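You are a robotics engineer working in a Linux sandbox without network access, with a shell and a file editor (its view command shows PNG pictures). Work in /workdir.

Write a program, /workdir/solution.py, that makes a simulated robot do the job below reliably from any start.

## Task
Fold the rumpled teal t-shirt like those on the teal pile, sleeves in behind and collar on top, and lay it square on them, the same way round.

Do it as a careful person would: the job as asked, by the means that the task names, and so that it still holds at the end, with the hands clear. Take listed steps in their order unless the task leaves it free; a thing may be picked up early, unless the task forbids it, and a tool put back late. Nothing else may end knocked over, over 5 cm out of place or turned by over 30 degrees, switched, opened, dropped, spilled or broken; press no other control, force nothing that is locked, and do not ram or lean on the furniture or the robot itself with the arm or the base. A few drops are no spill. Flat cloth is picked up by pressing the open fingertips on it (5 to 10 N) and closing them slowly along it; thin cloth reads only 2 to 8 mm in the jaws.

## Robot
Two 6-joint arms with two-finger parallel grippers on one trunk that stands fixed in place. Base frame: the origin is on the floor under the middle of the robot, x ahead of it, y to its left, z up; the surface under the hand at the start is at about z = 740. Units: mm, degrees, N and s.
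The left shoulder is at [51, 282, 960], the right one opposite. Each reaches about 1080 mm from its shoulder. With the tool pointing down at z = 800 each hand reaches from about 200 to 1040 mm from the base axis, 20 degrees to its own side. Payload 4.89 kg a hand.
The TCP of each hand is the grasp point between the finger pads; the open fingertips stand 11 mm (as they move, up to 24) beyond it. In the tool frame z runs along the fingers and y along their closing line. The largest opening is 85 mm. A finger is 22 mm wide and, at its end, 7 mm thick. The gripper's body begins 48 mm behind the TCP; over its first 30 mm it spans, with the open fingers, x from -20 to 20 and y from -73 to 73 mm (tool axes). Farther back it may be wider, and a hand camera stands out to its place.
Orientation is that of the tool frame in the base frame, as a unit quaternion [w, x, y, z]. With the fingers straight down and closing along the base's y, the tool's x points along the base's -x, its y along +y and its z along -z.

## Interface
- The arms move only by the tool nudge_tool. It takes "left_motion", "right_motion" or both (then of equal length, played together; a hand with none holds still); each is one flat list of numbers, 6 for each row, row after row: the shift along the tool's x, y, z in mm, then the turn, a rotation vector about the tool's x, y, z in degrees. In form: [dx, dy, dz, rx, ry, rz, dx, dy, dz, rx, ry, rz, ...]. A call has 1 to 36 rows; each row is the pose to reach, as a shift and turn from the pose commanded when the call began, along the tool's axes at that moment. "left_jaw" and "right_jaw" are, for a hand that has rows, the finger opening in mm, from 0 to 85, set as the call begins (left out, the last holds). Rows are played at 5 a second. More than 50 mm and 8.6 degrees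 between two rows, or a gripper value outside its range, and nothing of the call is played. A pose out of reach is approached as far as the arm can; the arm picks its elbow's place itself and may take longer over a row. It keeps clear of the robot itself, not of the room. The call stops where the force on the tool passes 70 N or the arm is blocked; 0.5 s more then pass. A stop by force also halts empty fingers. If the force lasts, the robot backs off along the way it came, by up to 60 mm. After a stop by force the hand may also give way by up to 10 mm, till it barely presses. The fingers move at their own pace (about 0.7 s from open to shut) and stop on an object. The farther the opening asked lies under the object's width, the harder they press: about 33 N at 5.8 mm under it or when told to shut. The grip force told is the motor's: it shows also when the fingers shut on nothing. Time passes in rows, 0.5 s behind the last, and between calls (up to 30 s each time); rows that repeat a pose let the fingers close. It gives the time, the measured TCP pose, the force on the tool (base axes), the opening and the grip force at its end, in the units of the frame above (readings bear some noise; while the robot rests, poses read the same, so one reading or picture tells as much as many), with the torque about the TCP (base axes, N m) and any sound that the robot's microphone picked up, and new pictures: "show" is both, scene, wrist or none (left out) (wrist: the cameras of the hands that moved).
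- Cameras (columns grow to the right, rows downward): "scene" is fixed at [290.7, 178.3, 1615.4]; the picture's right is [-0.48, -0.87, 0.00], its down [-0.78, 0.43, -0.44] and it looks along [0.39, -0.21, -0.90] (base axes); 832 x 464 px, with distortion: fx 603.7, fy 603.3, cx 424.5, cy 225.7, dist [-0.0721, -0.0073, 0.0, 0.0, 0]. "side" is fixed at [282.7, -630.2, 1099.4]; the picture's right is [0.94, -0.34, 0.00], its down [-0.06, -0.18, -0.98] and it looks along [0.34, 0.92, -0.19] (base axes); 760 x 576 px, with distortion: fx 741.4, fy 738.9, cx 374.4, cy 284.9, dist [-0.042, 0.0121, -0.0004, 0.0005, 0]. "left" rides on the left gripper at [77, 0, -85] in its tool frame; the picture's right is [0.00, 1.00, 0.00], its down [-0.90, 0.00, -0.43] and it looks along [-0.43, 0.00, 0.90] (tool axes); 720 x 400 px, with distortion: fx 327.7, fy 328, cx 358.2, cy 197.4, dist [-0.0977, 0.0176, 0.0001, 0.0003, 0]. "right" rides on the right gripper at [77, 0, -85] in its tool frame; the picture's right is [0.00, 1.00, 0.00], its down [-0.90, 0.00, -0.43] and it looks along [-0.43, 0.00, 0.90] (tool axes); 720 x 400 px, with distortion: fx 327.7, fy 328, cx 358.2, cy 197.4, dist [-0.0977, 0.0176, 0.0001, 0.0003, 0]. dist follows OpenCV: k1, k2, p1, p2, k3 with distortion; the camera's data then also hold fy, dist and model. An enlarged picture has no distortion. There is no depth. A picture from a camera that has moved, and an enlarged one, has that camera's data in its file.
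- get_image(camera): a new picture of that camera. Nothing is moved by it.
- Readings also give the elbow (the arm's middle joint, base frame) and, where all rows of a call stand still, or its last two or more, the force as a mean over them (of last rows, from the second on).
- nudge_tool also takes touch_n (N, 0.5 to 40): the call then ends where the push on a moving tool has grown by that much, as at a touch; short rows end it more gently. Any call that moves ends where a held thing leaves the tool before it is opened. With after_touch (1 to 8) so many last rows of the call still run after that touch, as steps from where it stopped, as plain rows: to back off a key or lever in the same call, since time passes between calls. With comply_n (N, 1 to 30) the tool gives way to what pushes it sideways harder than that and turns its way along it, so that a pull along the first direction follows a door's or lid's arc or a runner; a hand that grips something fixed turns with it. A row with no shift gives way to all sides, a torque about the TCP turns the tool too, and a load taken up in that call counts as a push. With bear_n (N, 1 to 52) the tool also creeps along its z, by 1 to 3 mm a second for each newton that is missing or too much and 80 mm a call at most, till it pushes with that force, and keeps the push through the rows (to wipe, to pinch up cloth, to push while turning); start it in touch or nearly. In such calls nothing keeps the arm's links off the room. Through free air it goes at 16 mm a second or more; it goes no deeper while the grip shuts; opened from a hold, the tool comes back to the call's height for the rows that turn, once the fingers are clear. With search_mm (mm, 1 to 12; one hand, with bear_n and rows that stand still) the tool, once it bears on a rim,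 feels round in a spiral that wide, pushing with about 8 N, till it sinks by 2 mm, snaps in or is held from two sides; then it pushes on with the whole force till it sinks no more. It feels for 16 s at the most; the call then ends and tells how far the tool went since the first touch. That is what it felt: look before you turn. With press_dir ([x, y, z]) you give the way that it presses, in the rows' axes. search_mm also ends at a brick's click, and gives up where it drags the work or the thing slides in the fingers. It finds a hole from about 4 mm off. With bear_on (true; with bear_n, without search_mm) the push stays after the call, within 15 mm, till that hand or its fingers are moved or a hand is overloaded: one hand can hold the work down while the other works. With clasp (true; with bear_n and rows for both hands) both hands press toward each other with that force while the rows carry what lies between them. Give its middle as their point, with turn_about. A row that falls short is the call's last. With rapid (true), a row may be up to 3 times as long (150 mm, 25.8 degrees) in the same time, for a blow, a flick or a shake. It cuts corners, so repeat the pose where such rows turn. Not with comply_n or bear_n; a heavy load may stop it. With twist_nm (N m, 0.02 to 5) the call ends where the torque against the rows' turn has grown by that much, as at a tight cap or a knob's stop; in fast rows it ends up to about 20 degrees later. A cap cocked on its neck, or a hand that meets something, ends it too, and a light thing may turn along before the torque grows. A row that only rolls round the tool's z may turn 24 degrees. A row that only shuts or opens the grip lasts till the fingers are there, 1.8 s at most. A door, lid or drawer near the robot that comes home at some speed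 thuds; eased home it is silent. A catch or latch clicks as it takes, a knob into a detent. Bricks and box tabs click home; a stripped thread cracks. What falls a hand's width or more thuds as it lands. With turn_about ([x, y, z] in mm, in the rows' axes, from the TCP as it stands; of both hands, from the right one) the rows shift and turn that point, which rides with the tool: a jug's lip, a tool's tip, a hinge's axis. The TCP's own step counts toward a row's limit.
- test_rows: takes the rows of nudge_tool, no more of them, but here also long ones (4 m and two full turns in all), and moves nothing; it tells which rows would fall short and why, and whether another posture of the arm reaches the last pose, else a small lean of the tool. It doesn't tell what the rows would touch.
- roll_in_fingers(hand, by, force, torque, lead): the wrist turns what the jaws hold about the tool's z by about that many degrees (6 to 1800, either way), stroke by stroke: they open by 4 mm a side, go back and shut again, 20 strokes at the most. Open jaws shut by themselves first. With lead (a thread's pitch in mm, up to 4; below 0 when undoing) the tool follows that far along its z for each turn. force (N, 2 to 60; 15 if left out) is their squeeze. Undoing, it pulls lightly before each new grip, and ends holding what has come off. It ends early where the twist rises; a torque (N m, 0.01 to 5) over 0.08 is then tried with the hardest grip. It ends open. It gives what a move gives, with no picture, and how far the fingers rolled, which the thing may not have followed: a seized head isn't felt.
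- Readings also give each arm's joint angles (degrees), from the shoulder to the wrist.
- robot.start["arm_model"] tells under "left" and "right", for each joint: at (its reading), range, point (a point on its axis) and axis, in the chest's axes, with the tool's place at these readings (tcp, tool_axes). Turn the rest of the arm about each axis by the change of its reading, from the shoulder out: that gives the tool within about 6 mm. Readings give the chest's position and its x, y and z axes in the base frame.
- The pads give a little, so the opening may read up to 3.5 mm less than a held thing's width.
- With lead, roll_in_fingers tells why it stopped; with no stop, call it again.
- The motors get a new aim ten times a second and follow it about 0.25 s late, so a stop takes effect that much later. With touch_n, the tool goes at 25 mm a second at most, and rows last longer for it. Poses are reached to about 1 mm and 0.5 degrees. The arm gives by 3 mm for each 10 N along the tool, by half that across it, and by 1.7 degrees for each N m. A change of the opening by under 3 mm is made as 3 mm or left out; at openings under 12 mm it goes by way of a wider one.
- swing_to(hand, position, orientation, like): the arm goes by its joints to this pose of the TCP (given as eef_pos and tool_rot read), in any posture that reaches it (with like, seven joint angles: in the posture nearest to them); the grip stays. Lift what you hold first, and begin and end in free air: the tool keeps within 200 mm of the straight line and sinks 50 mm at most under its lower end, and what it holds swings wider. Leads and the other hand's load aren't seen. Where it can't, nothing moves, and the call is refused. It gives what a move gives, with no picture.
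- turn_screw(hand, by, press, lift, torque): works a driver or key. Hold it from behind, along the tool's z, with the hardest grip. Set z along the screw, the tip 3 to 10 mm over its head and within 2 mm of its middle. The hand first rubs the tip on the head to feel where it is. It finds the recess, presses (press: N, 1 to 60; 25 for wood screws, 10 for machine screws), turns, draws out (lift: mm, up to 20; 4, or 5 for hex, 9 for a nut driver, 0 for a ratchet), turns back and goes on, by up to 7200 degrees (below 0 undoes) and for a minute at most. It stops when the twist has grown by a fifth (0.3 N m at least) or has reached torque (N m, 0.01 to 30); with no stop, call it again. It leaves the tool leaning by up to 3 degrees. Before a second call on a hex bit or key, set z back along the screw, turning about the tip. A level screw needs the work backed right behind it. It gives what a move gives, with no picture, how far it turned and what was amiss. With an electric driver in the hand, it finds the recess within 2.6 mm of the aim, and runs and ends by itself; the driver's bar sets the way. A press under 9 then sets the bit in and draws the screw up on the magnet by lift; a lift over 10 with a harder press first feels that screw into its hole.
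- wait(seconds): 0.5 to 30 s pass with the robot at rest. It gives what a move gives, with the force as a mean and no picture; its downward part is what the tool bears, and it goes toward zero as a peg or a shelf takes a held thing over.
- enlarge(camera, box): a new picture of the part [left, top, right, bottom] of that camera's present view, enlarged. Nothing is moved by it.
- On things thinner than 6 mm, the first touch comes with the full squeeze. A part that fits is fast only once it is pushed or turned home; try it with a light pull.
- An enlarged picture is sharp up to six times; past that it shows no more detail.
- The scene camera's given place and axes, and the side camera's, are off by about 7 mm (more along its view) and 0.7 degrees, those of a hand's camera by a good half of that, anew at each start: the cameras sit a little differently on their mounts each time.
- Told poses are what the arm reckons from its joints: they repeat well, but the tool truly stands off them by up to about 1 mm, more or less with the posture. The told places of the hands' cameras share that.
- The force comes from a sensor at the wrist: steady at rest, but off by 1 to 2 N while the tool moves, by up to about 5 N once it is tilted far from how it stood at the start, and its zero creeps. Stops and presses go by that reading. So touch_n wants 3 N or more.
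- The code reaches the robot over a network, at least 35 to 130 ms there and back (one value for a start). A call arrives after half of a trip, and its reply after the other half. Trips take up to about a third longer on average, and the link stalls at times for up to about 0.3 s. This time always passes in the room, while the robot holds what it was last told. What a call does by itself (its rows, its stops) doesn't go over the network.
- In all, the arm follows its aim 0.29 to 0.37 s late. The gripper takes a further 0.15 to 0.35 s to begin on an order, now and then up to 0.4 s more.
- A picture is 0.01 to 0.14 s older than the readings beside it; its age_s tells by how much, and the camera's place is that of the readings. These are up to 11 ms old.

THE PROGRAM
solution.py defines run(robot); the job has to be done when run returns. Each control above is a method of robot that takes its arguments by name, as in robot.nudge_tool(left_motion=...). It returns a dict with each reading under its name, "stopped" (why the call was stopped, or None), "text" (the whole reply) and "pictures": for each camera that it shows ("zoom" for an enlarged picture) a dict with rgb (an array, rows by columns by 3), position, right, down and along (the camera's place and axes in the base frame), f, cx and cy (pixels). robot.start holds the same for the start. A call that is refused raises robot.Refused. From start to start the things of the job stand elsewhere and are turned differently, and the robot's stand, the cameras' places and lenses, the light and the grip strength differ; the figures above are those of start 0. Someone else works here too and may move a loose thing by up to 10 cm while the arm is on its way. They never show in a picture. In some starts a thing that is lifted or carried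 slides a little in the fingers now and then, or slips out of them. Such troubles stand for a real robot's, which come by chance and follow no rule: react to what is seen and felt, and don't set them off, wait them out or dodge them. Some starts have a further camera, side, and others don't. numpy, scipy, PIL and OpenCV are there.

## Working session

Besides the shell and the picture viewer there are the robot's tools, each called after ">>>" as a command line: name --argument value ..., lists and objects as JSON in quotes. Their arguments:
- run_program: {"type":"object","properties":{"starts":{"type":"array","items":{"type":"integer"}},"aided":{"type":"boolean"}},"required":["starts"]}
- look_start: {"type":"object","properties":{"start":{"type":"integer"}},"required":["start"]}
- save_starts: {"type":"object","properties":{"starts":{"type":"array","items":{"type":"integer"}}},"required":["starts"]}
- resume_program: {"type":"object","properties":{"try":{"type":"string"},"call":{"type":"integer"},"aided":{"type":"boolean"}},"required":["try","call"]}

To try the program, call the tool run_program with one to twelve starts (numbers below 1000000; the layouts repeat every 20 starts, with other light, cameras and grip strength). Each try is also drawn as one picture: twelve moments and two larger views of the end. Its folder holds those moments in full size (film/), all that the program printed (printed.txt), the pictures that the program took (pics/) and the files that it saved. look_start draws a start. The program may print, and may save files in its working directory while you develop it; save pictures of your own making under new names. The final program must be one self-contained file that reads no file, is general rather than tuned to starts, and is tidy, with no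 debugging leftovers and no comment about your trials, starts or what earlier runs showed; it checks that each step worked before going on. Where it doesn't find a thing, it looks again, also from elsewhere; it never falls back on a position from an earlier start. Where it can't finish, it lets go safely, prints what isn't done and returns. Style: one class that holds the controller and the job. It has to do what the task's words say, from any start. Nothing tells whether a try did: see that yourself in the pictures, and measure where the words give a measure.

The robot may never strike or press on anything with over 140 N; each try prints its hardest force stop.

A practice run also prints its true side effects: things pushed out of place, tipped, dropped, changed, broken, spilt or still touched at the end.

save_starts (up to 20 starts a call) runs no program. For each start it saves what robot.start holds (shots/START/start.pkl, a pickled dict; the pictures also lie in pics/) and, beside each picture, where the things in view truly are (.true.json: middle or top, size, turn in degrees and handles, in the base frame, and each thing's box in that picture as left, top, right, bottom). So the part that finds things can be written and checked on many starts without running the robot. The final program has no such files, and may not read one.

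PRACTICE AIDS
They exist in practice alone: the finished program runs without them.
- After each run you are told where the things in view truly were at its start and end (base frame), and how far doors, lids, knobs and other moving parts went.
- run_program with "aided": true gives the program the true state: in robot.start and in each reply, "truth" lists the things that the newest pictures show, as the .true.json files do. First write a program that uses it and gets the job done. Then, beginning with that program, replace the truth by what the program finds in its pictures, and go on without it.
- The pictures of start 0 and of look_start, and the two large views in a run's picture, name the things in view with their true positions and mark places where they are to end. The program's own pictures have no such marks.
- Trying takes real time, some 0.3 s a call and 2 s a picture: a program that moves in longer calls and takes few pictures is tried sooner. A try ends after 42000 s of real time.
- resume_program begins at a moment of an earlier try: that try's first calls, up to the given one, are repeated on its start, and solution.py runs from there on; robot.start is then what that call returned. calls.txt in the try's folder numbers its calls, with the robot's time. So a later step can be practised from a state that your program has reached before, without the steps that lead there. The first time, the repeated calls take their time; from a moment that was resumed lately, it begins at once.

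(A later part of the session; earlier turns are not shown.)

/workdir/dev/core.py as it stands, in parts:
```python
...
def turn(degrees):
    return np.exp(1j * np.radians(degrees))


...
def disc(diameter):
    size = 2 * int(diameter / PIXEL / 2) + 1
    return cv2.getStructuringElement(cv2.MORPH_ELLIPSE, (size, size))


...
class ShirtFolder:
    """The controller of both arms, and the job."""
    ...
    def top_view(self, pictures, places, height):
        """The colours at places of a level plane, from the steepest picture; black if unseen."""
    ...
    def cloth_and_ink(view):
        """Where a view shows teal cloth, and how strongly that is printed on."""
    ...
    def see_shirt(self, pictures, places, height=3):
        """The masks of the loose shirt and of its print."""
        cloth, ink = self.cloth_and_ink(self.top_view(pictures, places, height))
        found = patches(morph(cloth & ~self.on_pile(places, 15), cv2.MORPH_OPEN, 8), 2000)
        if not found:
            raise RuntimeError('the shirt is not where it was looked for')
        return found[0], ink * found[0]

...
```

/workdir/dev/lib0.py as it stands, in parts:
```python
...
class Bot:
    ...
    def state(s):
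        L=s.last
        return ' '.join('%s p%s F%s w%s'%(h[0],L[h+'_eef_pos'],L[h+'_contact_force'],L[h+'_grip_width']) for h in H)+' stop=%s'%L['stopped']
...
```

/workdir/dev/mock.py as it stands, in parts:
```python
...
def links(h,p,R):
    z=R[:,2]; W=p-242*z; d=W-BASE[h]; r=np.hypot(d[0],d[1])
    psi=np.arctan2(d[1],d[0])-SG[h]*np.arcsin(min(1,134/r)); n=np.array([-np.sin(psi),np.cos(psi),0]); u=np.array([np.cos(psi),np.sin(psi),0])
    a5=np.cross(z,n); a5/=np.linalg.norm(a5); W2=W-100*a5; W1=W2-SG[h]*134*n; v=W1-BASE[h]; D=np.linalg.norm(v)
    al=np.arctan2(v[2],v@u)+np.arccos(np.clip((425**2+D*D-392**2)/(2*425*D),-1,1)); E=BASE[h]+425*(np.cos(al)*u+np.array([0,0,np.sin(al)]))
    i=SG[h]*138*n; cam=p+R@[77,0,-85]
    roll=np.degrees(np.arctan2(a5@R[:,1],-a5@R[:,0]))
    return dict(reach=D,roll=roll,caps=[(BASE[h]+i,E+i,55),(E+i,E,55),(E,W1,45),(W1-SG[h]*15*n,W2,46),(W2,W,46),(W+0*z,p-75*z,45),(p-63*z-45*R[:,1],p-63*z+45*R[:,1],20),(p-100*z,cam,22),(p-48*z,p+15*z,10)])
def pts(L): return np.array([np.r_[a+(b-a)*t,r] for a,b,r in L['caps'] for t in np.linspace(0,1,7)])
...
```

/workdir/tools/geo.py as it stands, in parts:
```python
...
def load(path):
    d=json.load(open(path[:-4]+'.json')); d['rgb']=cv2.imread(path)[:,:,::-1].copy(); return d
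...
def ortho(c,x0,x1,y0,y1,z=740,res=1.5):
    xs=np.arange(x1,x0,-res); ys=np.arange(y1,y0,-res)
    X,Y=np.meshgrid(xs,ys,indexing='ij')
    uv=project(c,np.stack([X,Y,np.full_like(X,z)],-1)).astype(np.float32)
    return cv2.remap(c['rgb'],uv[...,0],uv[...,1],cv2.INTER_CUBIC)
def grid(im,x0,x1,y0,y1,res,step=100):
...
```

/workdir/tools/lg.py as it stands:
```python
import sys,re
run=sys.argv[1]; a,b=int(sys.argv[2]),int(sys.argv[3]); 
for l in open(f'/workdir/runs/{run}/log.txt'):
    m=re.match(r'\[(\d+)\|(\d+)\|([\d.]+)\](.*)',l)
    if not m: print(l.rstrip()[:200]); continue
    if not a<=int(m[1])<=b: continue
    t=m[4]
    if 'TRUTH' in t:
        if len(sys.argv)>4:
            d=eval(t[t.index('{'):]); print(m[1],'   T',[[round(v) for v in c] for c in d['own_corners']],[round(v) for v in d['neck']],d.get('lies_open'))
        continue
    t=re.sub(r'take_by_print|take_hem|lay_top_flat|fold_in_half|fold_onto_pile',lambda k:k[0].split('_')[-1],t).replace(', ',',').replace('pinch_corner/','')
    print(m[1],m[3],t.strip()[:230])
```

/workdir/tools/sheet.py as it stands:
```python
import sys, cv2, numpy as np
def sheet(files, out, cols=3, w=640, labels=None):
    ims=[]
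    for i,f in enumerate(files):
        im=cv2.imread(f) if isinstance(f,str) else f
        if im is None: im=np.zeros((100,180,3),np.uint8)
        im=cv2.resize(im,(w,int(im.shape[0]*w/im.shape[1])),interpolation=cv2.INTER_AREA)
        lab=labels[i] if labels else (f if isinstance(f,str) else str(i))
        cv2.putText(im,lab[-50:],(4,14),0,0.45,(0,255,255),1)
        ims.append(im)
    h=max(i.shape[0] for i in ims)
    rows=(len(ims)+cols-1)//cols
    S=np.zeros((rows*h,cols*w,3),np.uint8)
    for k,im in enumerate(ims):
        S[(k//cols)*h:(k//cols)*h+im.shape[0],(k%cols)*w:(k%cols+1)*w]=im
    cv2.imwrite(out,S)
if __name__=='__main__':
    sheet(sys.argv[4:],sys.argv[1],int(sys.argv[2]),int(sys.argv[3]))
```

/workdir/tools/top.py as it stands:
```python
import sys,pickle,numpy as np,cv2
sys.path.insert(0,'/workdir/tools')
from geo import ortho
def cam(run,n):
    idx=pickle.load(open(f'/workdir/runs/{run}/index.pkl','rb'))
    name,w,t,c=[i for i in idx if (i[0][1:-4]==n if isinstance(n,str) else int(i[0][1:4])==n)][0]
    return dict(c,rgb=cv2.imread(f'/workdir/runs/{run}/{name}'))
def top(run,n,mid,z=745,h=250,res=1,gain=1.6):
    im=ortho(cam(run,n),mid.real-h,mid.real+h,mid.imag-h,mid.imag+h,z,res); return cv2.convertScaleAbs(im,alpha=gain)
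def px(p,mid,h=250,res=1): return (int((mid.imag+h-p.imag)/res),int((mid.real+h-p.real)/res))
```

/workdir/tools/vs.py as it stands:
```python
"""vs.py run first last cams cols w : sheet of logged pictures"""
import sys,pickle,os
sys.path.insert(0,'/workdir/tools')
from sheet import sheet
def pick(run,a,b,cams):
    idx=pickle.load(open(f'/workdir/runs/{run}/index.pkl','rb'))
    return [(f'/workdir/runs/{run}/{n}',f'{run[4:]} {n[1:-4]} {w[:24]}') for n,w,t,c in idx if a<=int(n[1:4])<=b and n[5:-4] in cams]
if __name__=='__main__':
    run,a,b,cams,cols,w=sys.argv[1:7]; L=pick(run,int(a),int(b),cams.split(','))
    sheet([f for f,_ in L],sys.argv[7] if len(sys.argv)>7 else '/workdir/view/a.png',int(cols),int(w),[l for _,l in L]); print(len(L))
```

View /workdir/view/a.png

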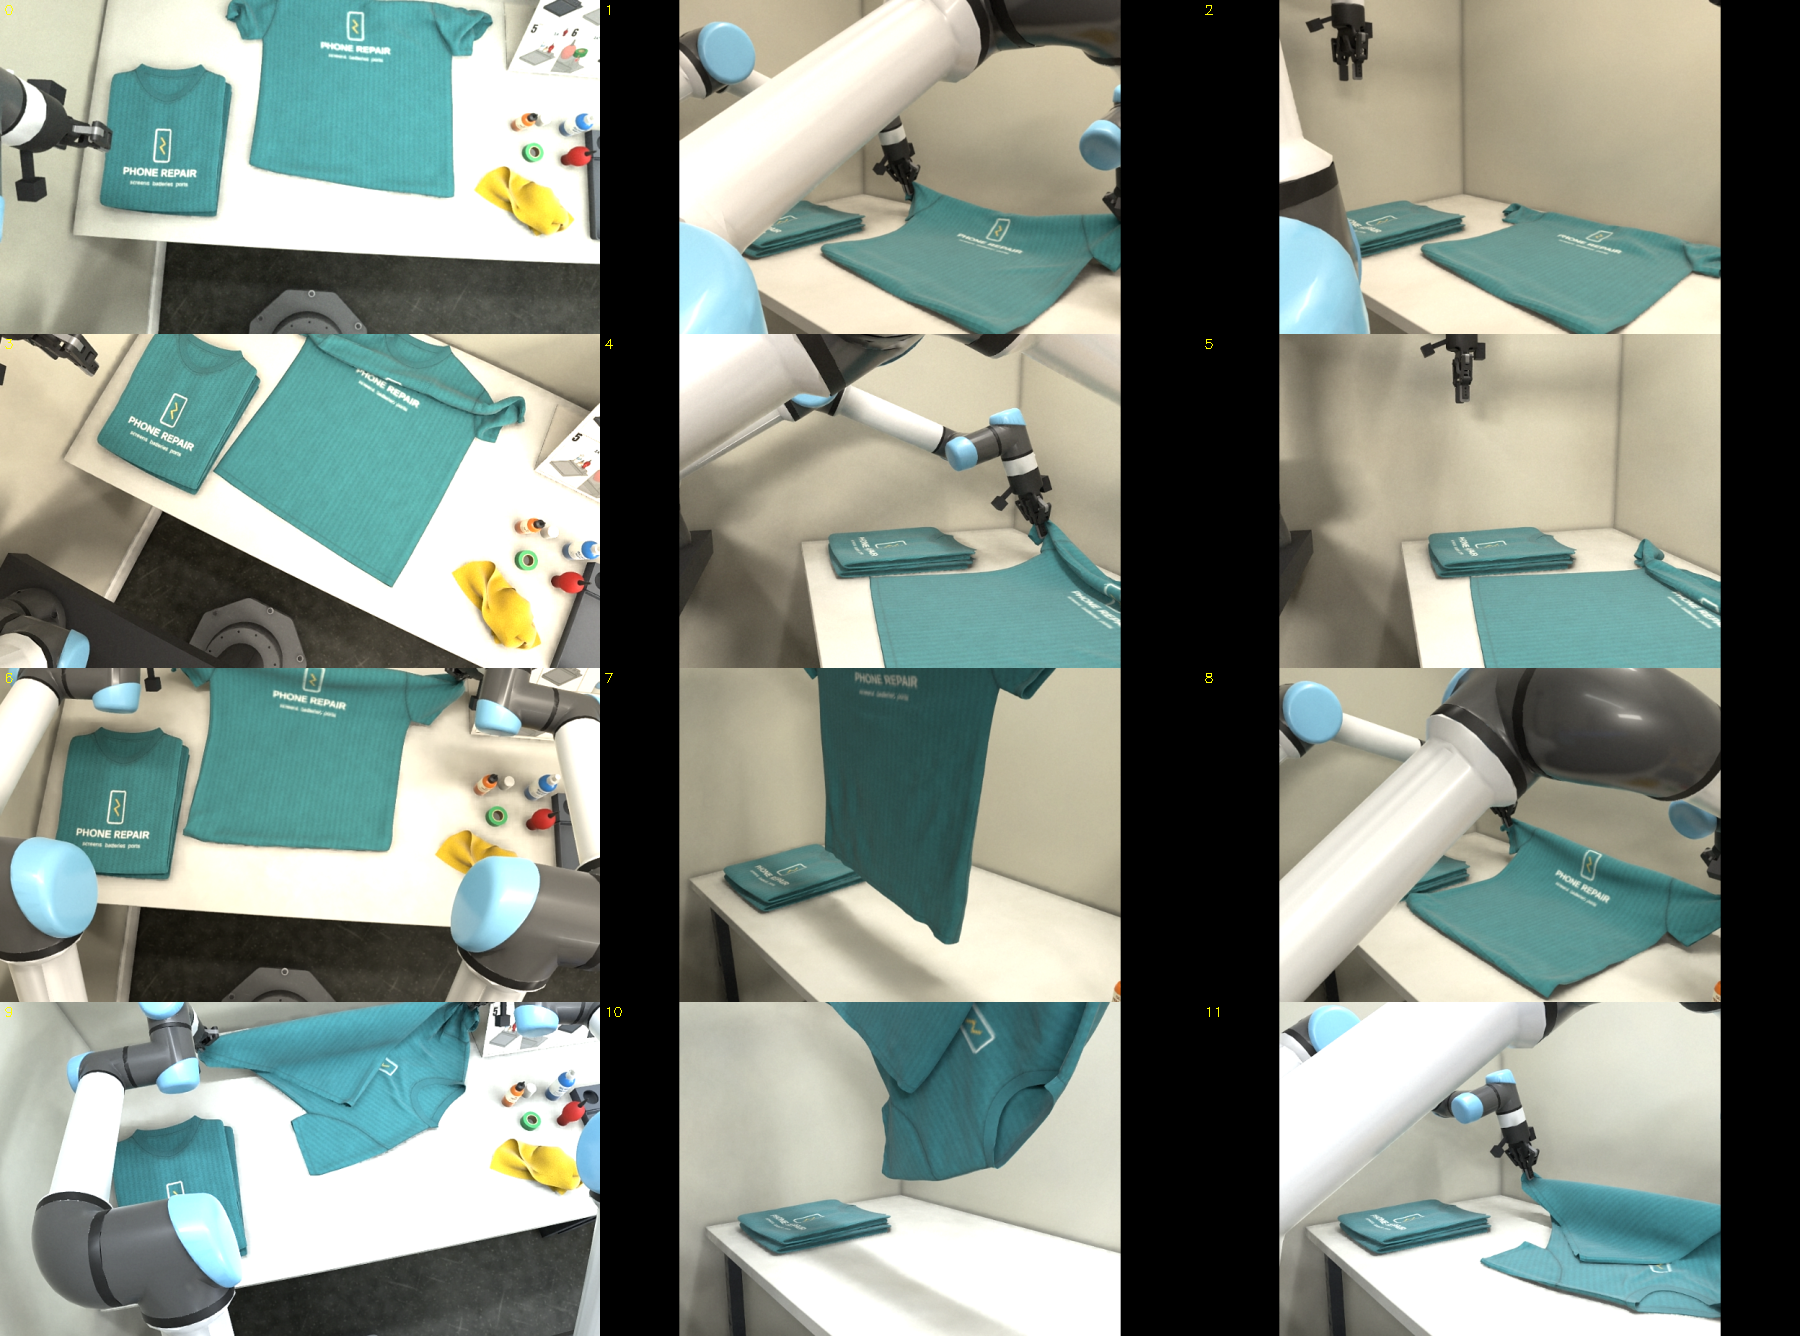

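```bash
cd /workdir; cat > /tmp/pol.py <<'E'
import numpy as np
from matplotlib.path import Path
E
cat > /tmp/pol.py <<'E'
import numpy as np, cv2, collections
half=np.array([0+246j,420+240j,410+290j,545+350j,625+238j,685+80j]); P=np.r_[half,np.conj(half[::-1])]
V={'H+':P[0],'l+':P[2],'S+':P[3],'s+':P[4],'n+':P[5],'n-':P[6],'s-':P[7],'S-':P[8],'l-':P[9],'H-':P[11]}
names=list(V); X=np.array([V[n] for n in names]); C=400+0j
G={n:V[n]+22*(C-V[n])/abs(C-V[n]) for n in names}
rng=np.random.default_rng(0)
def inside():
    while True:
        p=complex(rng.uniform(0,685),rng.uniform(-350,350))
        if cv2.pointPolygonTest(np.float32(np.c_[P.real,P.imag]),(p.real,p.imag),False)>0: return p
def drops(a,b):
    d=abs(b-a); q=(X-a)/((b-a)/d) if d>1 else X-a
    s=np.clip(q.real,0,d); return s,abs(q-s),q.real,d
def run(policy,trails):
    a=inside(); na='?'
    def far(a): return names[np.argmax(abs(X-a)+rng.normal(0,15,len(X)))]
    nb=far(a); b=G[nb]; n=1
    if trails==2: a,na=b,nb; nb=far(a); b=G[nb]; n=2
    hist=[nb]
    for r in range(10):
        s,dr,raw,d=drops(a,b); n+=1
        if {na,nb}=={'H+','H-'}: return n-1,hist
        h=[0,9]
        if all(-70<raw[i]<d+70 for i in h) and min(dr[h])>dr[1:9].max()-0 and abs(dr[0]-dr[9])<220: return n,hist
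        i=np.argmax(dr+rng.normal(0,12,len(X))); c=names[i]
        if policy.endswith('h') and nb[0]=='H':
            j=9 if nb=='H+' else 0
            if dr[j]>380 and raw[j]>d-120: c=names[j]; a,na=G[c],c; hist.append(c); continue
        if policy.startswith('fifo'): a,na,b,nb=b,nb,G[c],c
        elif policy.startswith('anchor'):
            a,na=G[c],c
            if r%2==1: a,na,b,nb=b,nb,a,na
        elif policy.startswith('alt'):
            a,na=G[c],c
            if r%2==0: a,na,b,nb=b,nb,a,na
        elif policy.startswith('near'):
            if s[i]<d/2 or na=='?': a,na=G[c],c
            else: b,nb=G[c],c
        hist.append(c)
    return 12,hist
for tr in (1,2):
  for p in ('fifo','fifoh','anchor','anchorh','alt','near'):
    R=[run(p,tr) for _ in range(1500)]; n=np.array([r[0] for r in R])
    print(tr,p,n.mean().round(2),np.bincount(n,minlength=13)[1:]*100//len(n),collections.Counter(' '.join(r[1][:7]) for r in R if r[0]>=7).most_common(2))
E
python3 /tmp/pol.py
```

```text
1 fifo 3.63 [ 0 19 25 32 17  5  0  0  0  0  0  0] []
1 fifoh 3.22 [ 0 21 43 29  0  4  0  0  0  0  0  0] []
1 anchor 3.6 [ 0 21 28 20 29  0  0  0  0  0  0  0] [('n+ S- H+ S- S+ S-', 2), ('n- S+ H- S+ S- S+', 1)]
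1 anchorh 3.01 [ 0 21 55 22  0  0  0  0  0  0  0  0] []
1 alt 3.68 [ 0 21 27 29  5 16  0  0  0  0  0  0] []
1 near 4.08 [ 0 20 25  0 45  0  6  0  1  0  0  0] [('H+ S+ S- s+ S- S+', 28), ('H- S- S+ s- S+ S-', 26)]
2 fifo 4.38 [ 0  0  6 50 42  0  0  0  0  0  0  0] []
2 fifoh 4.36 [ 0  0  5 52 41  0  0  0  0  0  0  0] []
2 anchor 4.79 [ 0  0  6 50  1 41  0  0  0  0  0  0] []
2 anchorh 3.94 [ 0  0  6 92  1  0  0  0  0  0  0  0] []
2 alt 4.4 [ 0  0  6 49 42  0  1  0  0  0  0  0] [('s+ H+ S- S+ S-', 12), ('s- H- S+ S- S+', 6)]
2 near 4.75 [ 0  0  0 79  0 13  0  1  0  0  0  4] [('H+ H- H+ H- H+ H- H+', 35), ('H- H+ H- H+ H- H+ H-', 34)]
```

```bash
cd /workdir; python3 tools/lg.py 008_start17 56 78 T | cut -c1-230; echo; python3 tools/lg.py 008_start19 80 112 T | cut -c1-230; python3 tools/vs.py 008_start17 57 79 side,scene,left 4 450
```

```text
56 87.1 flat L[583,177,1069] F[0,0,1] w3.9 R[582,-202,1069] F[0,0,-1] w2.3
56    T [[572, 198, 1045], [570, -211, 1041], [987, -255, 756], [968, 172, 762]] [945, -2, 742] 0.59
57    T [[572, 198, 1045], [569, -211, 1041], [987, -255, 756], [968, 172, 762]] [945, -2, 742] 0.59
58    T [[572, 198, 1045], [570, -211, 1041], [987, -255, 756], [968, 172, 762]] [945, -2, 742] 0.59
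59 89.3 flat L[561,179,829] F[1,0,0] w3.6 R[561,-202,830] F[0,0,0] w2.9
59    T [[536, 167, 813], [534, -201, 806], [987, -255, 756], [964, 172, 761]] [945, -2, 742] 0.64
61    T [[536, 167, 814], [534, -201, 806], [987, -255, 756], [964, 172, 761]] [945, -2, 742] 0.64
62 91.3 flat/release L[561,179,899] F[0,0,0] w45.2 R[561,-202,900] F[0,0,0] w44.7
62    T [[521, 173, 751], [528, -220, 748], [987, -255, 756], [964, 172, 761]] [945, -2, 742] 0.65
63 93.2 half/measure_shirt/look L[614,34,1286] F[0,0,0] w45.2 R[391,-361,1159] F[0,0,0] w44.7
64 93.2 match (820-14j) 3.0 0.95
64 93.2 top edge [(-320,-999),(-280,148),(-240,176),(-200,192),(-160,200),(-120,206),(-80,204),(-40,196),(0,180),(40,192),(80,199),(120,197),(160,197),(200,155),(240,29),(280,-999),(320,-999)]
64 93.2 top edge [(-320,-999),(-280,148),(-240,176),(-200,192),(-160,200),(-120,206),(-80,204),(-40,196),(0,180),(40,192),(80,199),(120,197),(160,197),(200,155),(240,29),(280,-999),(320,-999)]
65 96.5 half/pinch L[988,145,836] F[-2,0,0] w40.3 R[1010,-152,836] F[0,-1,-1] w39.5
66 97.8 half/pinch L[986,145,768] F[-2,0,6] w40.3 R[1010,-155,769] F[0,-1,6] w40.0
66    T [[521, 173, 751], [528, -220, 748], [987, -255, 756], [964, 174, 757]] [946, -2, 742] 0.65
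67 99.6 half/pinch/shift L[988,133,770] F[-3,-1,8] w3.9 R[1010,-142,770] F[-1,-3,8] w6.5
67    T [[523, 174, 750], [529, -221, 748], [993, -232, 756], [966, 164, 756]] [950, -2, 742] 0.63
67 99.6 plan (756-12j) 90
68 104.8 half L[628,83,1418] F[-1,0,1] w3.6 R[888,81,1418] F[0,1,-2] w4.7
68    T [[659, 49, 818], [950, 15, 822], [969, 78, 1264], [599, 101, 1322]] [786, 79, 1327] 0.12
69    T [[659, 50, 818], [950, 15, 822], [969, 79, 1264], [599, 101, 1322]] [786, 80, 1327] 0.12
70    T [[659, 51, 818], [950, 14, 822], [969, 78, 1264], [599, 101, 1322]] [786, 79, 1327] 0.12
71 107.6 half L[626,-11,1302] F[0,0,1] w3.6 R[887,-23,1287] F[0,-1,-1] w4.7  | t: 107.6
left_eef_pos: [625.7, -10.9, 1301.8]
left_tool_rot: [-0.013, 0.708, -0.7, 0.094]
left_contact_force: [0.1, -0.1, 0.9]
left_torque: [0.08, -0.03, 0.0]
left_grip_width: 3.6
left_grip_force: 27.4
left_joint angles: [25.7, 29.9, 0.0, 30.7, 71.3, 87.9, 116.4]
left_elbow: [248.0, 322.0, 1328.0]
l
71    T [[649, 21, 748], [900, -7, 742], [950, -45, 1113], [595, 9, 1204]] [765, -25, 1188] 0.13
72    T [[649, 21, 748], [900, -7, 742], [950, -46, 1113], [596, 9, 1204]] [765, -25, 1188] 0.13
73    T [[649, 21, 748], [900, -7, 742], [950, -47, 1113], [596, 9, 1204]] [765, -25, 1188] 0.13
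74 109.7 half/release L[618,-4,1353] F[0,0,1] w45.5 R[842,-44,1336] F[0,0,-1] w44.7  | t: 109.7
left_eef_pos: [618.3, -4.2, 1352.9]
left_tool_rot: [-0.014, 0.707, -0.701, 0.096]
left_contact_force: [-0.5, 0.4, 1.1]
left_torque: [-0.02, -0.06, 0.0]
left_grip_width: 45.5
left_grip_force: 0.0
left_joint angles: [25.5, 40.9, 0.0, 1.4, 53.3, 87.9, 116.2]
left_elbow: [308.0, 294.0, 1281.0]

74    T [[654, 24, 750], [899, -4, 742], [990, -24, 741], [541, -16, 746]] [748, 19, 772] 0.19
75 113.2 pile/find_pile_again/look L[677,433,1273] F[0,1,0] w45.5 R[390,-361,1160] F[0,0,0] w44.7
76 113.2 match (661+434j) 0.3 1.0
77 115.2 pile/measure_shirt/look L[637,18,1281] F[-1,0,1] w45.5 R[390,-361,1159] F[0,-1,0] w44.7
78 115.2 match (834-72j) 87.2 0.3
78 115.2 half length 173 364

80    T [[867, -276, 1043], [810, 73, 1003], [677, 125, 741], [606, -254, 741]] [459, -41, 742] 0.53
81    T [[867, -276, 1042], [812, 70, 1002], [677, 125, 741], [606, -254, 741]] [459, -41, 742] 0.53
82 122.0 flat L[887,110,830] F[0,0,1] w1.2 R[886,-261,831] F[-1,0,0] w4.4
82    T [[863, -261, 809], [862, 68, 765], [677, 125, 741], [606, -254, 741]] [459, -41, 742] 0.63
83    T [[863, -261, 809], [862, 68, 766], [677, 125, 741], [606, -254, 741]] [459, -41, 742] 0.63
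85 124.2 flat/release L[886,110,900] F[0,0,0] w45.3 R[886,-261,901] F[0,0,0] w44.9
85    T [[851, -269, 758], [864, 67, 760], [677, 125, 741], [606, -254, 741]] [459, -41, 742] 0.63
86 126.6 half/measure_shirt/look L[573,-40,1284] F[0,0,0] w45.3 R[390,-361,1161] F[0,0,0] w44.9
87 126.6 match (680-68j) 174.5 0.93
87 126.6 top edge [(-320,-999),(-280,-999),(-240,93),(-200,150),(-160,180),(-120,206),(-80,215),(-40,209),(0,205),(40,201),(80,198),(120,196),(160,192),(200,178),(240,126),(280,-999),(320,-999)]
87 126.6 top edge [(-320,-999),(-280,-999),(-240,93),(-200,150),(-160,180),(-120,206),(-80,215),(-40,209),(0,205),(40,201),(80,198),(120,196),(160,192),(200,178),(240,126),(280,-999),(320,-999)]
88 129.0 half/pinch L[561,134,833] F[0,-1,0] w40.5 R[496,-241,834] F[-1,0,0] w39.6
89 130.4 half/pinch L[560,134,765] F[0,1,5] w40.5 R[496,-242,764] F[-1,0,6] w40.0
90 132.2 half/pinch/shift L[558,122,767] F[0,-1,8] w3.7 R[499,-229,766] F[0,0,10] w3.7
90    T [[850, -269, 758], [864, 67, 760], [671, 123, 741], [606, -254, 741]] [461, -40, 742] 0.62
90 132.2 plan (644-28j) 92
91 136.6 half L[810,139,1405] F[1,-1,0] w3.7 R[472,133,1404] F[0,0,0] w3.2
91    T [[451, 74, 788], [894, 104, 803], [815, 149, 1268], [485, 148, 1249]] [659, 187, 1319] 0.14
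92    T [[451, 66, 788], [894, 109, 803], [814, 149, 1268], [486, 148, 1249]] [659, 187, 1319] 0.15
93    T [[454, 59, 789], [891, 115, 803], [816, 147, 1267], [486, 149, 1250]] [659, 186, 1319] 0.15
94 142.9 half L[811,96,772] F[0,0,1] w3.2 R[470,91,773] F[0,-1,2] w3.2
94    T [[439, 115, 752], [896, 79, 744], [805, -19, 744], [470, -21, 745]] [648, 117, 745] 0.43
97 146.4 half/release L[811,98,842] F[0,0,1] w44.9 R[470,90,842] F[-1,0,0] w44.9
97    T [[438, 118, 752], [896, 79, 744], [805, -19, 745], [470, -21, 745]] [647, 117, 745] 0.44
98 148.8 pile/find_pile_again/look L[582,383,1277] F[0,0,0] w44.9 R[390,-359,1161] F[0,0,0] w44.9
99 148.8 match (562+383j) 1.5 1.0
100 151.0 pile/measure_shirt/look L[554,-13,1277] F[1,0,0] w44.9 R[391,-360,1160] F[0,0,0] w44.9
101 151.0 match (648-100j) 89.0 0.96
101 151.0 half length 342 366
102 154.1 pile/pinch L[791,75,825] F[0,0,0] w80.7 R[785,-173,822] F[0,0,0] w80.7
103 157.1 pile/pinch L[790,76,758] F[-1,0,9] w80.5 R[786,-169,757] F[0,0,8] w80.0
103    T [[438, 118, 752], [897, 79, 745], [805, -19, 745], [470, -24, 745]] [648, 117, 745] 0.44
104 162.3 pile/pinch/shift L[791,76,768] F[-3,-1,30] w8.7 R[786,-168,768] F[-3,0,28] w7.1
104    T [[467, 113, 752], [869, 87, 743], [798, -20, 745], [501, -32, 745]] [682, 115, 744] 0.39
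105 167.4 pile L[757,229,1283] F[0,0,0] w8.1 R[511,220,1286] F[0,0,0] w6.9
105    T [[786, 212, 930], [771, 222, 1166], [723, 206, 1128], [666, 245, 803]] [801, 227, 1145] 0.07
106    T [[786, 209, 930], [771, 221, 1166], [723, 205, 1128], [666, 242, 803]] [801, 227, 1145] 0.07
107    T [[786, 210, 930], [771, 221, 1166], [723, 205, 1128], [666, 241, 803]] [801, 227, 1145] 0.07
108 172.3 pile L[755,252,821] F[1,1,1] w8.1 R[508,244,821] F[0,1,1] w6.9
108    T [[770, 425, 781], [759, 349, 790], [723, 388, 791], [645, 326, 781]] [791, 381, 784] 0.27
111 175.4 pile/release L[755,211,878] F[1,0,1] w34.7 R[509,204,878] F[0,1,0] w34.7
111    T [[770, 425, 781], [759, 351, 791], [723, 389, 790], [645, 326, 781]] [791, 382, 784] 0.28
112 178.7 look L[580,384,1275] F[0,0,0] w34.7 R[390,-360,1162] F[0,0,0] w34.7
11
```

View /workdir/view/a.png

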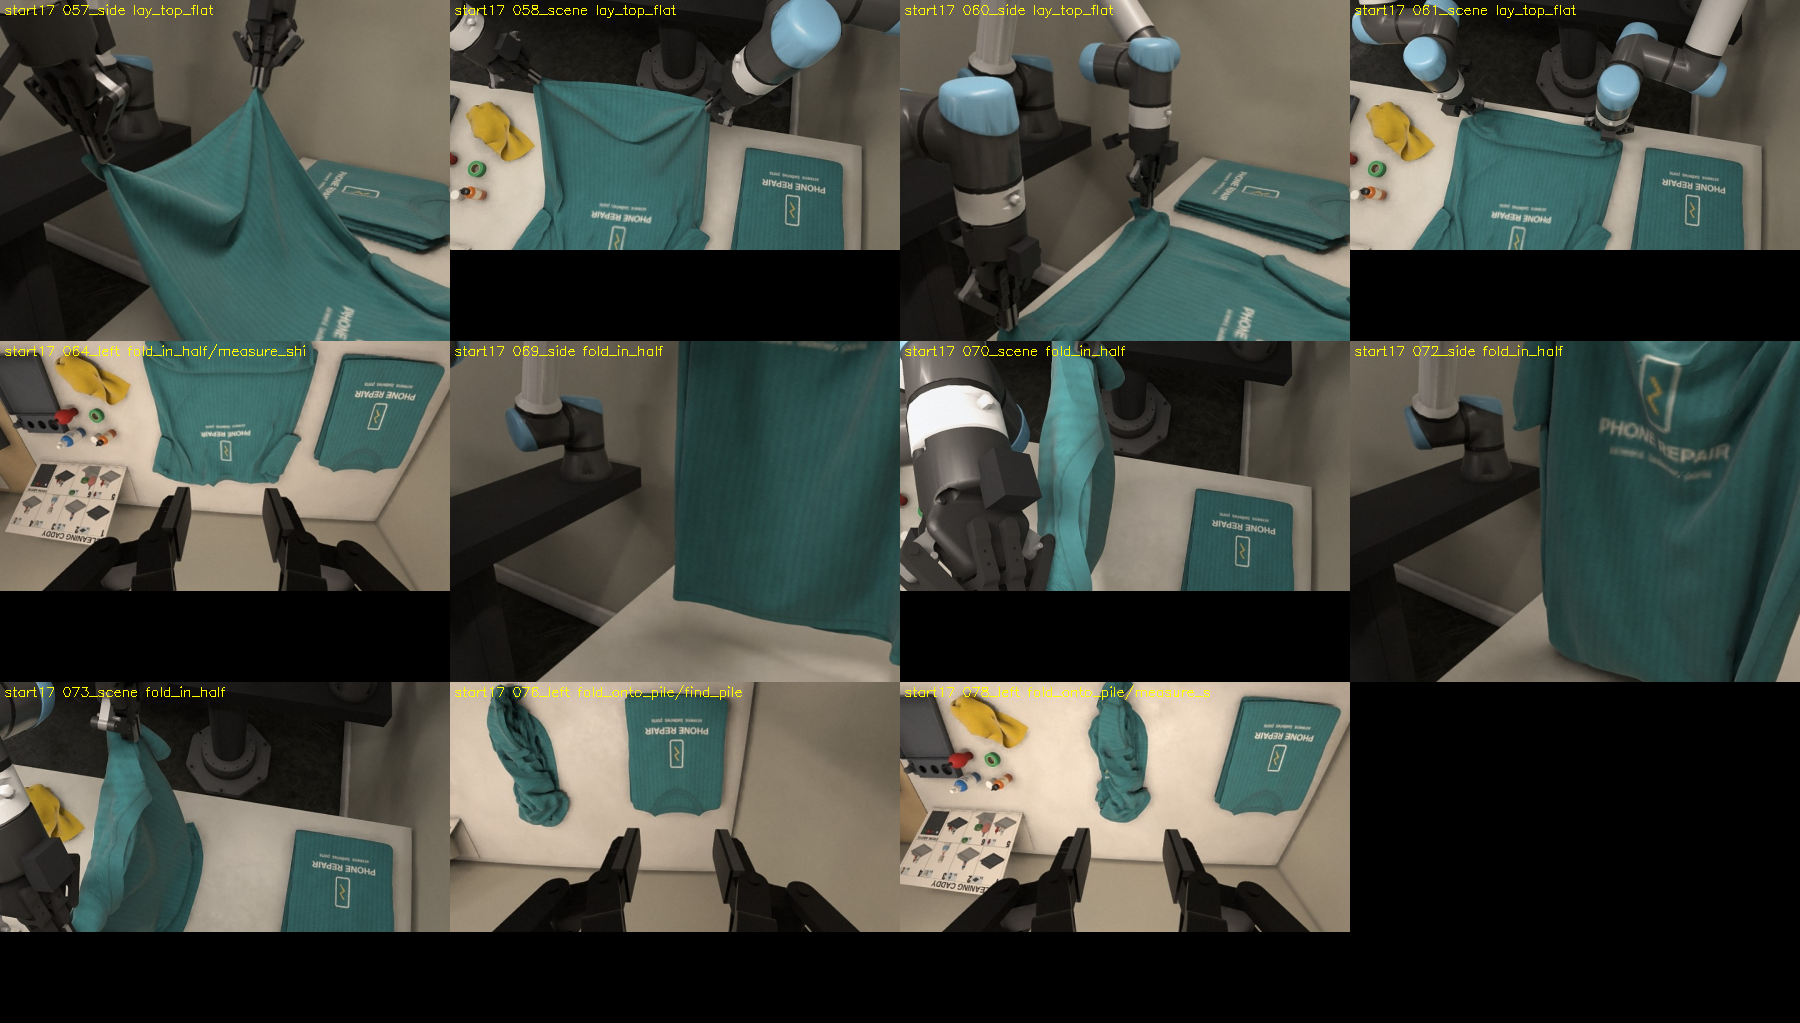

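```bash
cd /workdir; cat > /tmp/h.py <<'E'
import sys,json,numpy as np,cv2,pickle,glob
sys.path.insert(0,'/workdir/tools')
from sheet import sheet
from geo import *
from top import cam
for run,ns in (('008_start17',(71,74,82)),('008_start16',(80,95))):
    st,calls=pickle.load(open(f'/workdir/runs/{run}/calls.pkl','rb'))
    for n,k,o in calls:
        t=o.get('text','')
        L=[l for l in t.split('\n') if not l.startswith(('left_','right_','t:','chest','truth')) and len(l)>3]
        if any(w in ' '.join(L) for w in ('short','reach','block','clear','other arm')): print(run,o.get('t'),' | '.join(L)[:600])
ims=[]
for r in (20,25):
    c=load(sorted(glob.glob(f'/workdir/runs/004_start{r}/pics/*_scene.png'))[-1])
    ims.append(grid(cv2.convertScaleAbs(ortho(c,400,1200,-450,350,743,1.3)[...,::-1],alpha=1.5),400,1200,-450,350,1.3))
c=cam('008_start17',64); ims.append(grid(cv2.convertScaleAbs(ortho(c,400,1200,-450,350,743,1.3),alpha=1.5),400,1200,-450,350,1.3))
c=cam('008_start19',87); ims.append(grid(cv2.convertScaleAbs(ortho(c,300,1100,-450,350,743,1.3),alpha=1.5),300,1100,-450,350,1.3))
c=cam('008_start19',101); ims.append(grid(cv2.convertScaleAbs(ortho(c,300,1100,-450,350,745,1.3),alpha=1.5),300,1100,-450,350,1.3))
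c=cam('008_start19',113); ims.append(grid(cv2.convertScaleAbs(ortho(c,300,1100,-50,750,790,1.3),alpha=1.5),300,1100,-50,750,1.3))
sheet(ims,'/workdir/view/a.png',3,615)
E
python3 /tmp/h.py
```

```text
008_start17 107.6 left hand out of reach, approached as far as the arm can: row 5 (row 5: the arm would meet the other arm; short by 20.0 mm and 1.0 degrees) | left joints allow a turn about the tool's z of: [290.0, 0.0] | right joints allow a turn about the tool's z of: [240.0, -100.0]
008_start17 109.7 left hand out of reach, approached as far as the arm can: row 3 (row 3: joint 3 at its end (1 is at the shoulder); short by 18.0 mm and 0.0 degrees) | left joints allow a turn about the tool's z of: [290.0, -50.0] | right joints allow a turn about the tool's z of: [240.0, -100.0]
008_start17 123.5 left joints allow a turn about the tool's z of: [110.0, -230.0] | right joints allow a turn about the tool's z of: [160.0, -180.0] | stops so far: 1, the hardest at 84 N | stopped in row 12 (right hand): the force on the tool passed its limit at 84 N (the readings are from after the stop) (hand on the other arm); the commanded pose is now the measured one
008_start16 134.6 right hand out of reach, approached as far as the arm can: row 17 (row 17: the arm would meet the other arm; short by 29.0 mm and 0.0 degrees) | left joints allow a turn about the tool's z of: [90.0, -250.0] | right joints allow a turn about the tool's z of: [30.0, -310.0]
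008_start16 159.0 right hand out of reach, approached as far as the arm can: row 8 (row 8: joint 3 at its end (1 is at the shoulder); short by 32.0 mm and 3.0 degrees) | left joints allow a turn about the tool's z of: [160.0, -190.0] | right joints allow a turn about the tool's z of: [110.0, -230.0]
```

View /workdir/view/a.png

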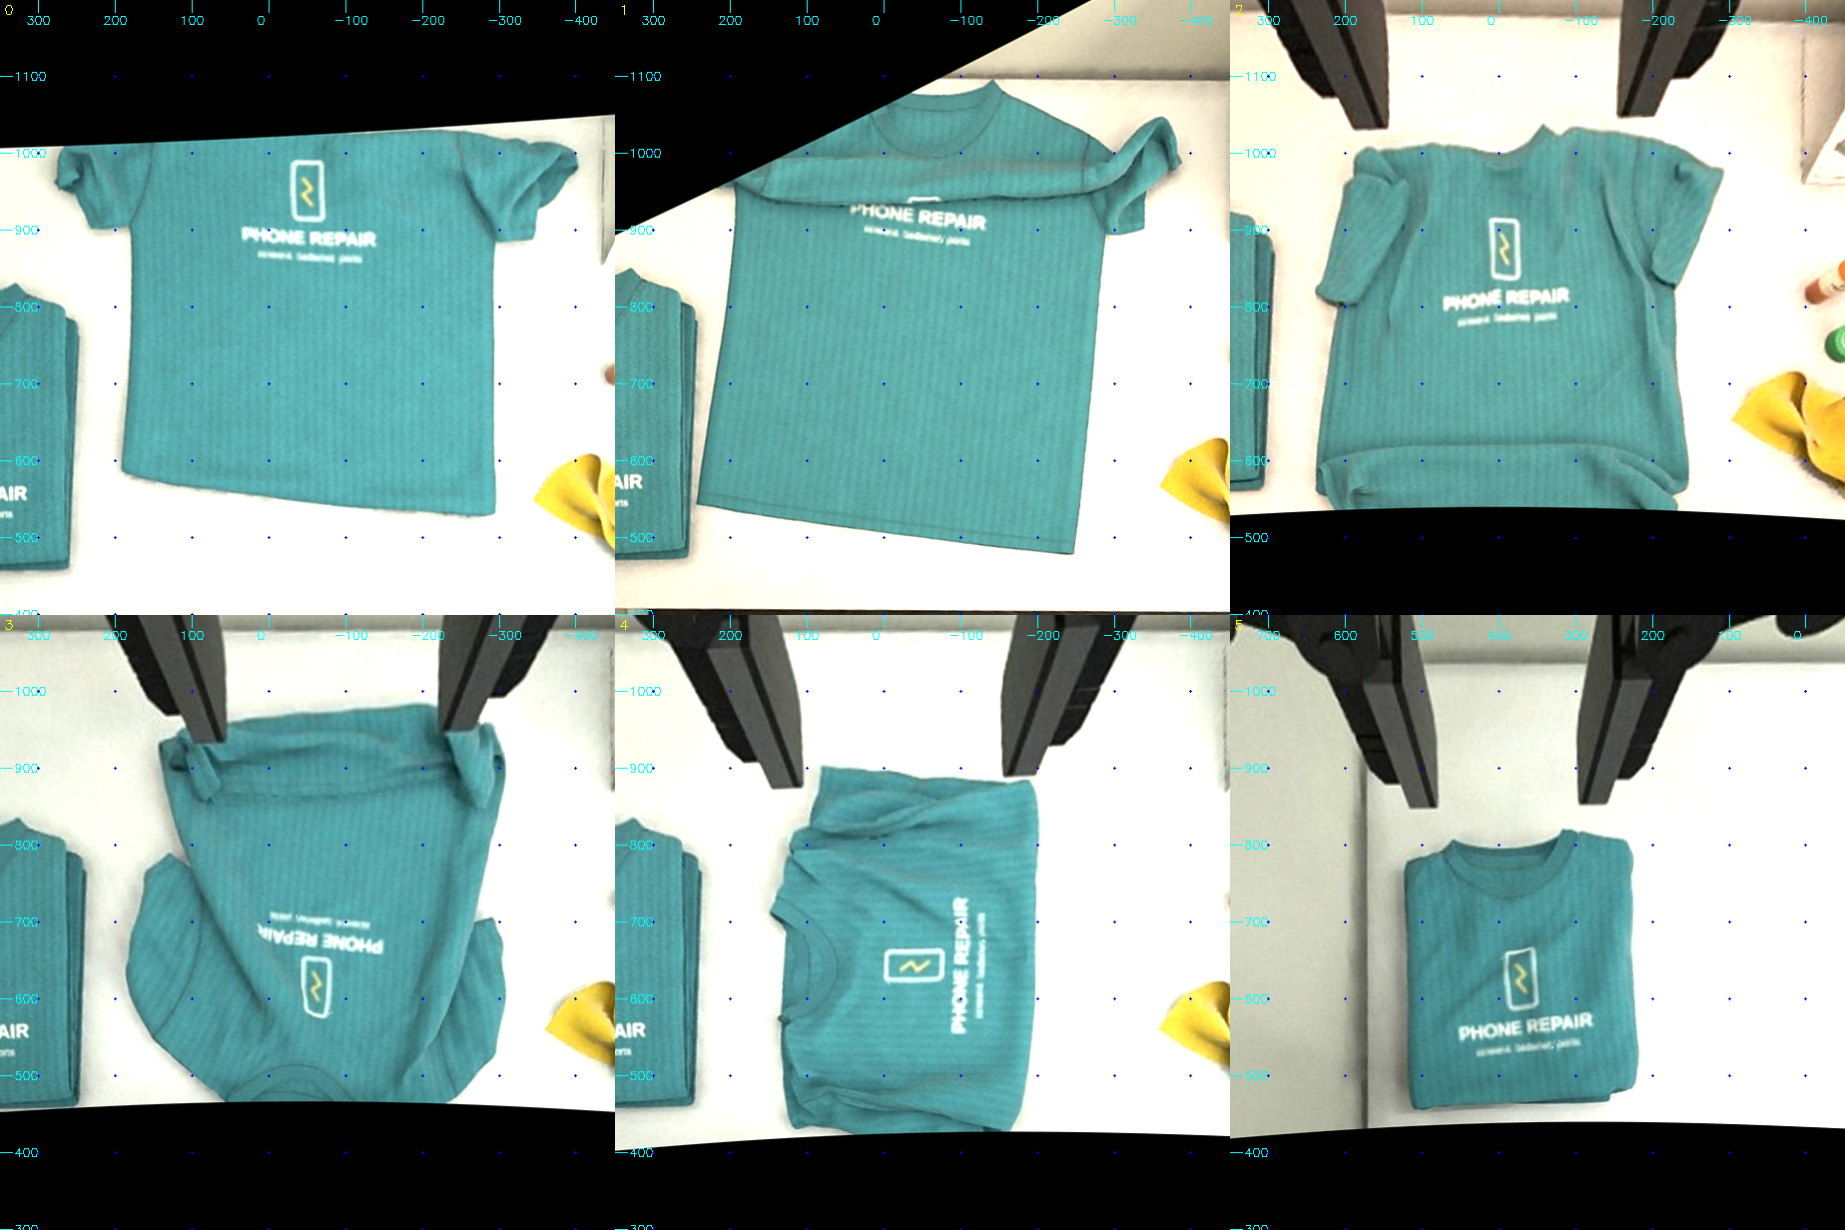

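```bash
cd /workdir; cat > /tmp/c.py <<'E'
import sys,pickle,numpy as np,glob,re
sys.path.insert(0,'/workdir/dev')
from mock import *
def pose(o,h):
    q=o[h+'_tool_rot']; return np.array(o[h+'_eef_pos'],float),Rot.from_quat([*q[1:],q[0]]).as_matrix()
def gap(P):
    Q={h:pts(links(h,*P[h])) for h in H}
    D=np.linalg.norm(Q['left'][:,None,:3]-Q['right'][None,:,:3],axis=2)-Q['left'][:,None,3]-Q['right'][None,:,3]
    i,j=np.unravel_index(D.argmin(),D.shape); return D.min(),i//7,j//7
out=[]
for run in sorted(glob.glob('/workdir/runs/008*')):
    st,calls=pickle.load(open(run+'/calls.pkl','rb')); prev=st
    for n,k,o in calls:
        if 'left_eef_pos' not in o: continue
        if n=='nudge_tool':
            P0={h:pose(prev,h) for h in H}; rows={h:np.reshape(k[h+'_motion'],(-1,6)) for h in H if h+'_motion' in k}
            m=re.search(r'row (\d+): the arm would meet',o['text']); N=len(next(iter(rows.values())))
            G=[]
            for i in range(N):
                P=dict(P0)
                for h,r in rows.items(): P[h]=(P0[h][0]+P0[h][1]@r[i,:3],P0[h][1]@Rot.from_rotvec(r[i,3:],degrees=True).as_matrix())
                G.append(gap(P))
            if m: print('MEET',run[-7:],o['t'],[tuple(np.round(g).astype(int).tolist()) for g in G[max(0,int(m[1])-3):int(m[1])]],'end',np.round(gap({h:pose(o,h) for h in H})))
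            elif o['stopped'] and 'other arm' in o['stopped']: print('HIT',np.round(gap({h:pose(o,h) for h in H})),[round(g[0]) for g in G[:12]])
            else: out.append((round(min(G)[0]),min(G)[1:],run[-7:],o['t']))
            e=max(np.linalg.norm(np.array(o[h+'_elbow'])-links(h,*pose(o,h))['caps'][1][1]) for h in H)
        prev=o
print([(a,tuple(map(int,b)),c,d) for a,b,c,d in sorted(out)[:8]])
print(st['left_elbow'],links('left',*pose(st,'left'))['caps'][1])
E
python3 /tmp/c.py
```

```text
MEET start16 134.6 [(65, 0, 5), (36, 0, 5), (6, 0, 4)] end [27.  0.  4.]
MEET start17 107.6 [(24, 7, 4), (-2, 7, 3), (-13, 7, 3)] end [-6.  7.  3.]
HIT [3. 6. 6.] [-6, -6, -6, -5, -4, -3, -1, 2, 7, 12, 11, 13]
[(-14, (3, 4), 'start16', 159.0), (-9, (6, 6), 'start17', 120.7), (-6, (7, 3), 'start17', 109.7), (5, (6, 6), 'start17', 117.6), (5, (6, 6), 'start17', 118.9), (27, (0, 4), 'start16', 136.9), (29, (3, 7), '_start5', 117.6), (33, (7, 5), 'start16', 156.1)]
[176.0, 408.1, 1368.9] (array([ 170.03865872,  276.78717714, 1368.71821706]), array([ 176.38600222,  414.64112605, 1368.71821706]), 55)
```

```bash
cd /workdir; cat > /tmp/h.py <<'E'
import sys,json,numpy as np,cv2,pickle,glob
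sys.path[:0]=['/workdir/tools','/workdir/dev']
from core import *
from sheet import sheet
from geo import load
def folder(run):
    f=ShirtFolder.__new__(ShirtFolder); f.__dict__.update(pickle.load(open(f'/workdir/runs/{run}/state.pkl','rb'))); return f
def pic(run,pred):
    name,w,t,c=[i for i in pickle.load(open(f'/workdir/runs/{run}/index.pkl','rb')) if pred(i)][0]
    return dict(c,rgb=cv2.imread(f'/workdir/runs/{run}/{name}')[...,::-1].copy())
for k in (0,5,7,8,9,18,19,2,4,16,10,17):
    run=f'008_start{k}'; f=folder(run); p=pic(run,lambda i:i[1]=='take_by_print/look')
    T=[t for t in json.load(open(f'/workdir/shots/{k}/pics/000_scene.true.json'))['things'] if t['name']=='teal t-shirt'][0]
    c=complex(*T['centre'][:2]); H0=complex(*T['own_corners'][0][:2])
    places=grid(c,1,300,300); cloth,ink=f.see_shirt([p],places,5); s=''
    for D in (50,80,120):
        K=disc(D).astype(np.float32); share=cv2.filter2D(np.float32(cloth),-1,K/K.sum()); share[~cloth]=1; s+=f' | D{D}'
        for _ in range(3):
            i=share.argmin(); q=places.flat[i]; s+=' %4d:%.2f'%(np.angle((q-c)/(H0-c),deg=True),share.flat[i]); share[abs(places-q)<45]=1
    print(k,s)
run='008_start0'; f=folder(run); p=pic(run,lambda i:'adjust_eye/look' in i[1])
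pl=grid(f.pile['lettering'],f.pile['heading'],320,200); cloth,_=f.cloth_and_ink(f.top_view([p],pl,f.pile_top-5)); loc=((pl-f.pile['lettering'])/f.pile['heading'])[cloth]
print([(a,round(loc.real[abs(loc.imag-a)<2].max(initial=-1))) for a in range(-130,131,10)], loc.real.min())
c=load(sorted(glob.glob('/workdir/runs/004_start25/pics/*_scene.png'))[-1]); import core; core.FINGER_ROW=460
h=turn(-7.2); o=1090-63j; pl=grid(o,h,250,400); v=f.top_view([c],pl,3); cloth,_=f.cloth_and_ink(v); loc=((pl-o)/h)[cloth]
print([(a,round(loc.real[abs(loc.imag-a)<2].max(initial=-999))) for a in range(-260,101,10)])
E
python3 /tmp/h.py
```

```text
0  | D50   44:0.30    2:0.30 -162:0.36 | D80    2:0.26   44:0.28 -165:0.37 | D120   44:0.27    2:0.30  -29:0.34
5  | D50    0:0.31   44:0.31  179:0.37 | D80    1:0.28   44:0.30 -145:0.35 | D120   42:0.29    0:0.30  138:0.34
7  | D50    0:0.31   41:0.33  179:0.37 | D80    0:0.28   41:0.30 -143:0.35 | D120   41:0.29    0:0.30  137:0.33
8  | D50   41:0.30    0:0.31  -30:0.39 | D80    0:0.27   41:0.29  -30:0.37 | D120   41:0.28    0:0.30  -30:0.34
9  | D50   42:0.30    0:0.31  -30:0.37 | D80    0:0.27   42:0.29  -30:0.36 | D120   42:0.28    0:0.30  -30:0.34
18  | D50    0:0.30   41:0.31 -141:0.38 | D80    0:0.27   41:0.29  140:0.37 | D120   41:0.28    0:0.29  140:0.34
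19  | D50    0:0.30   43:0.32 -142:0.38 | D80    0:0.27   41:0.30 -142:0.35 | D120   41:0.29    0:0.29  140:0.34
2  | D50    4:0.30   45:0.32  -27:0.38 | D80    4:0.27   43:0.30  137:0.36 | D120   43:0.29    4:0.29  137:0.34
4  | D50   45:0.30    3:0.30 -144:0.36 | D80    3:0.27   45:0.28  -29:0.36 | D120   45:0.28    3:0.30  -29:0.34
16  | D50   43:0.30   -1:0.31 -143:0.37 | D80   -1:0.28   41:0.29 -143:0.35 | D120   41:0.28   -1:0.30  142:0.34
10  | D50    1:0.30   44:0.30 -144:0.38 | D80    1:0.27   44:0.29 -177:0.37 | D120   44:0.28    1:0.29  -31:0.34
17  | D50   -2:0.29   39:0.31 -178:0.35 | D80   -2:0.27   39:0.29 -178:0.35 | D120   39:0.28   -2:0.29  139:0.33
[(-130, 232), (-120, 238), (-110, 242), (-100, 244), (-90, 250), (-80, 256), (-70, 262), (-60, 258), (-50, 256), (-40, 252), (-30, 250), (-20, 250), (-10, 250), (0, 248), (10, 250), (20, 250), (30, 250), (40, 252), (50, 254), (60, 258), (70, 258), (80, 250), (90, 244), (100, 242), (110, 238), (120, 236), (130, 232)] -84.00000000000003
[(-260, -42), (-250, -58), (-240, -56), (-230, -52), (-220, -46), (-210, -42), (-200, -36), (-190, -34), (-180, -30), (-170, -26), (-160, -24), (-150, -20), (-140, -16), (-130, -12), (-120, -8), (-110, -6), (-100, -2), (-90, 2), (-80, 12), (-70, 10), (-60, 0), (-50, -4), (-40, -8), (-30, -10), (-20, -12), (-10, -14), (0, -16), (10, -16), (20, -16), (30, -20), (40, -26), (50, -34), (60, -40), (70, -48), (80, -54), (90, -60), (100, -66)]
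```

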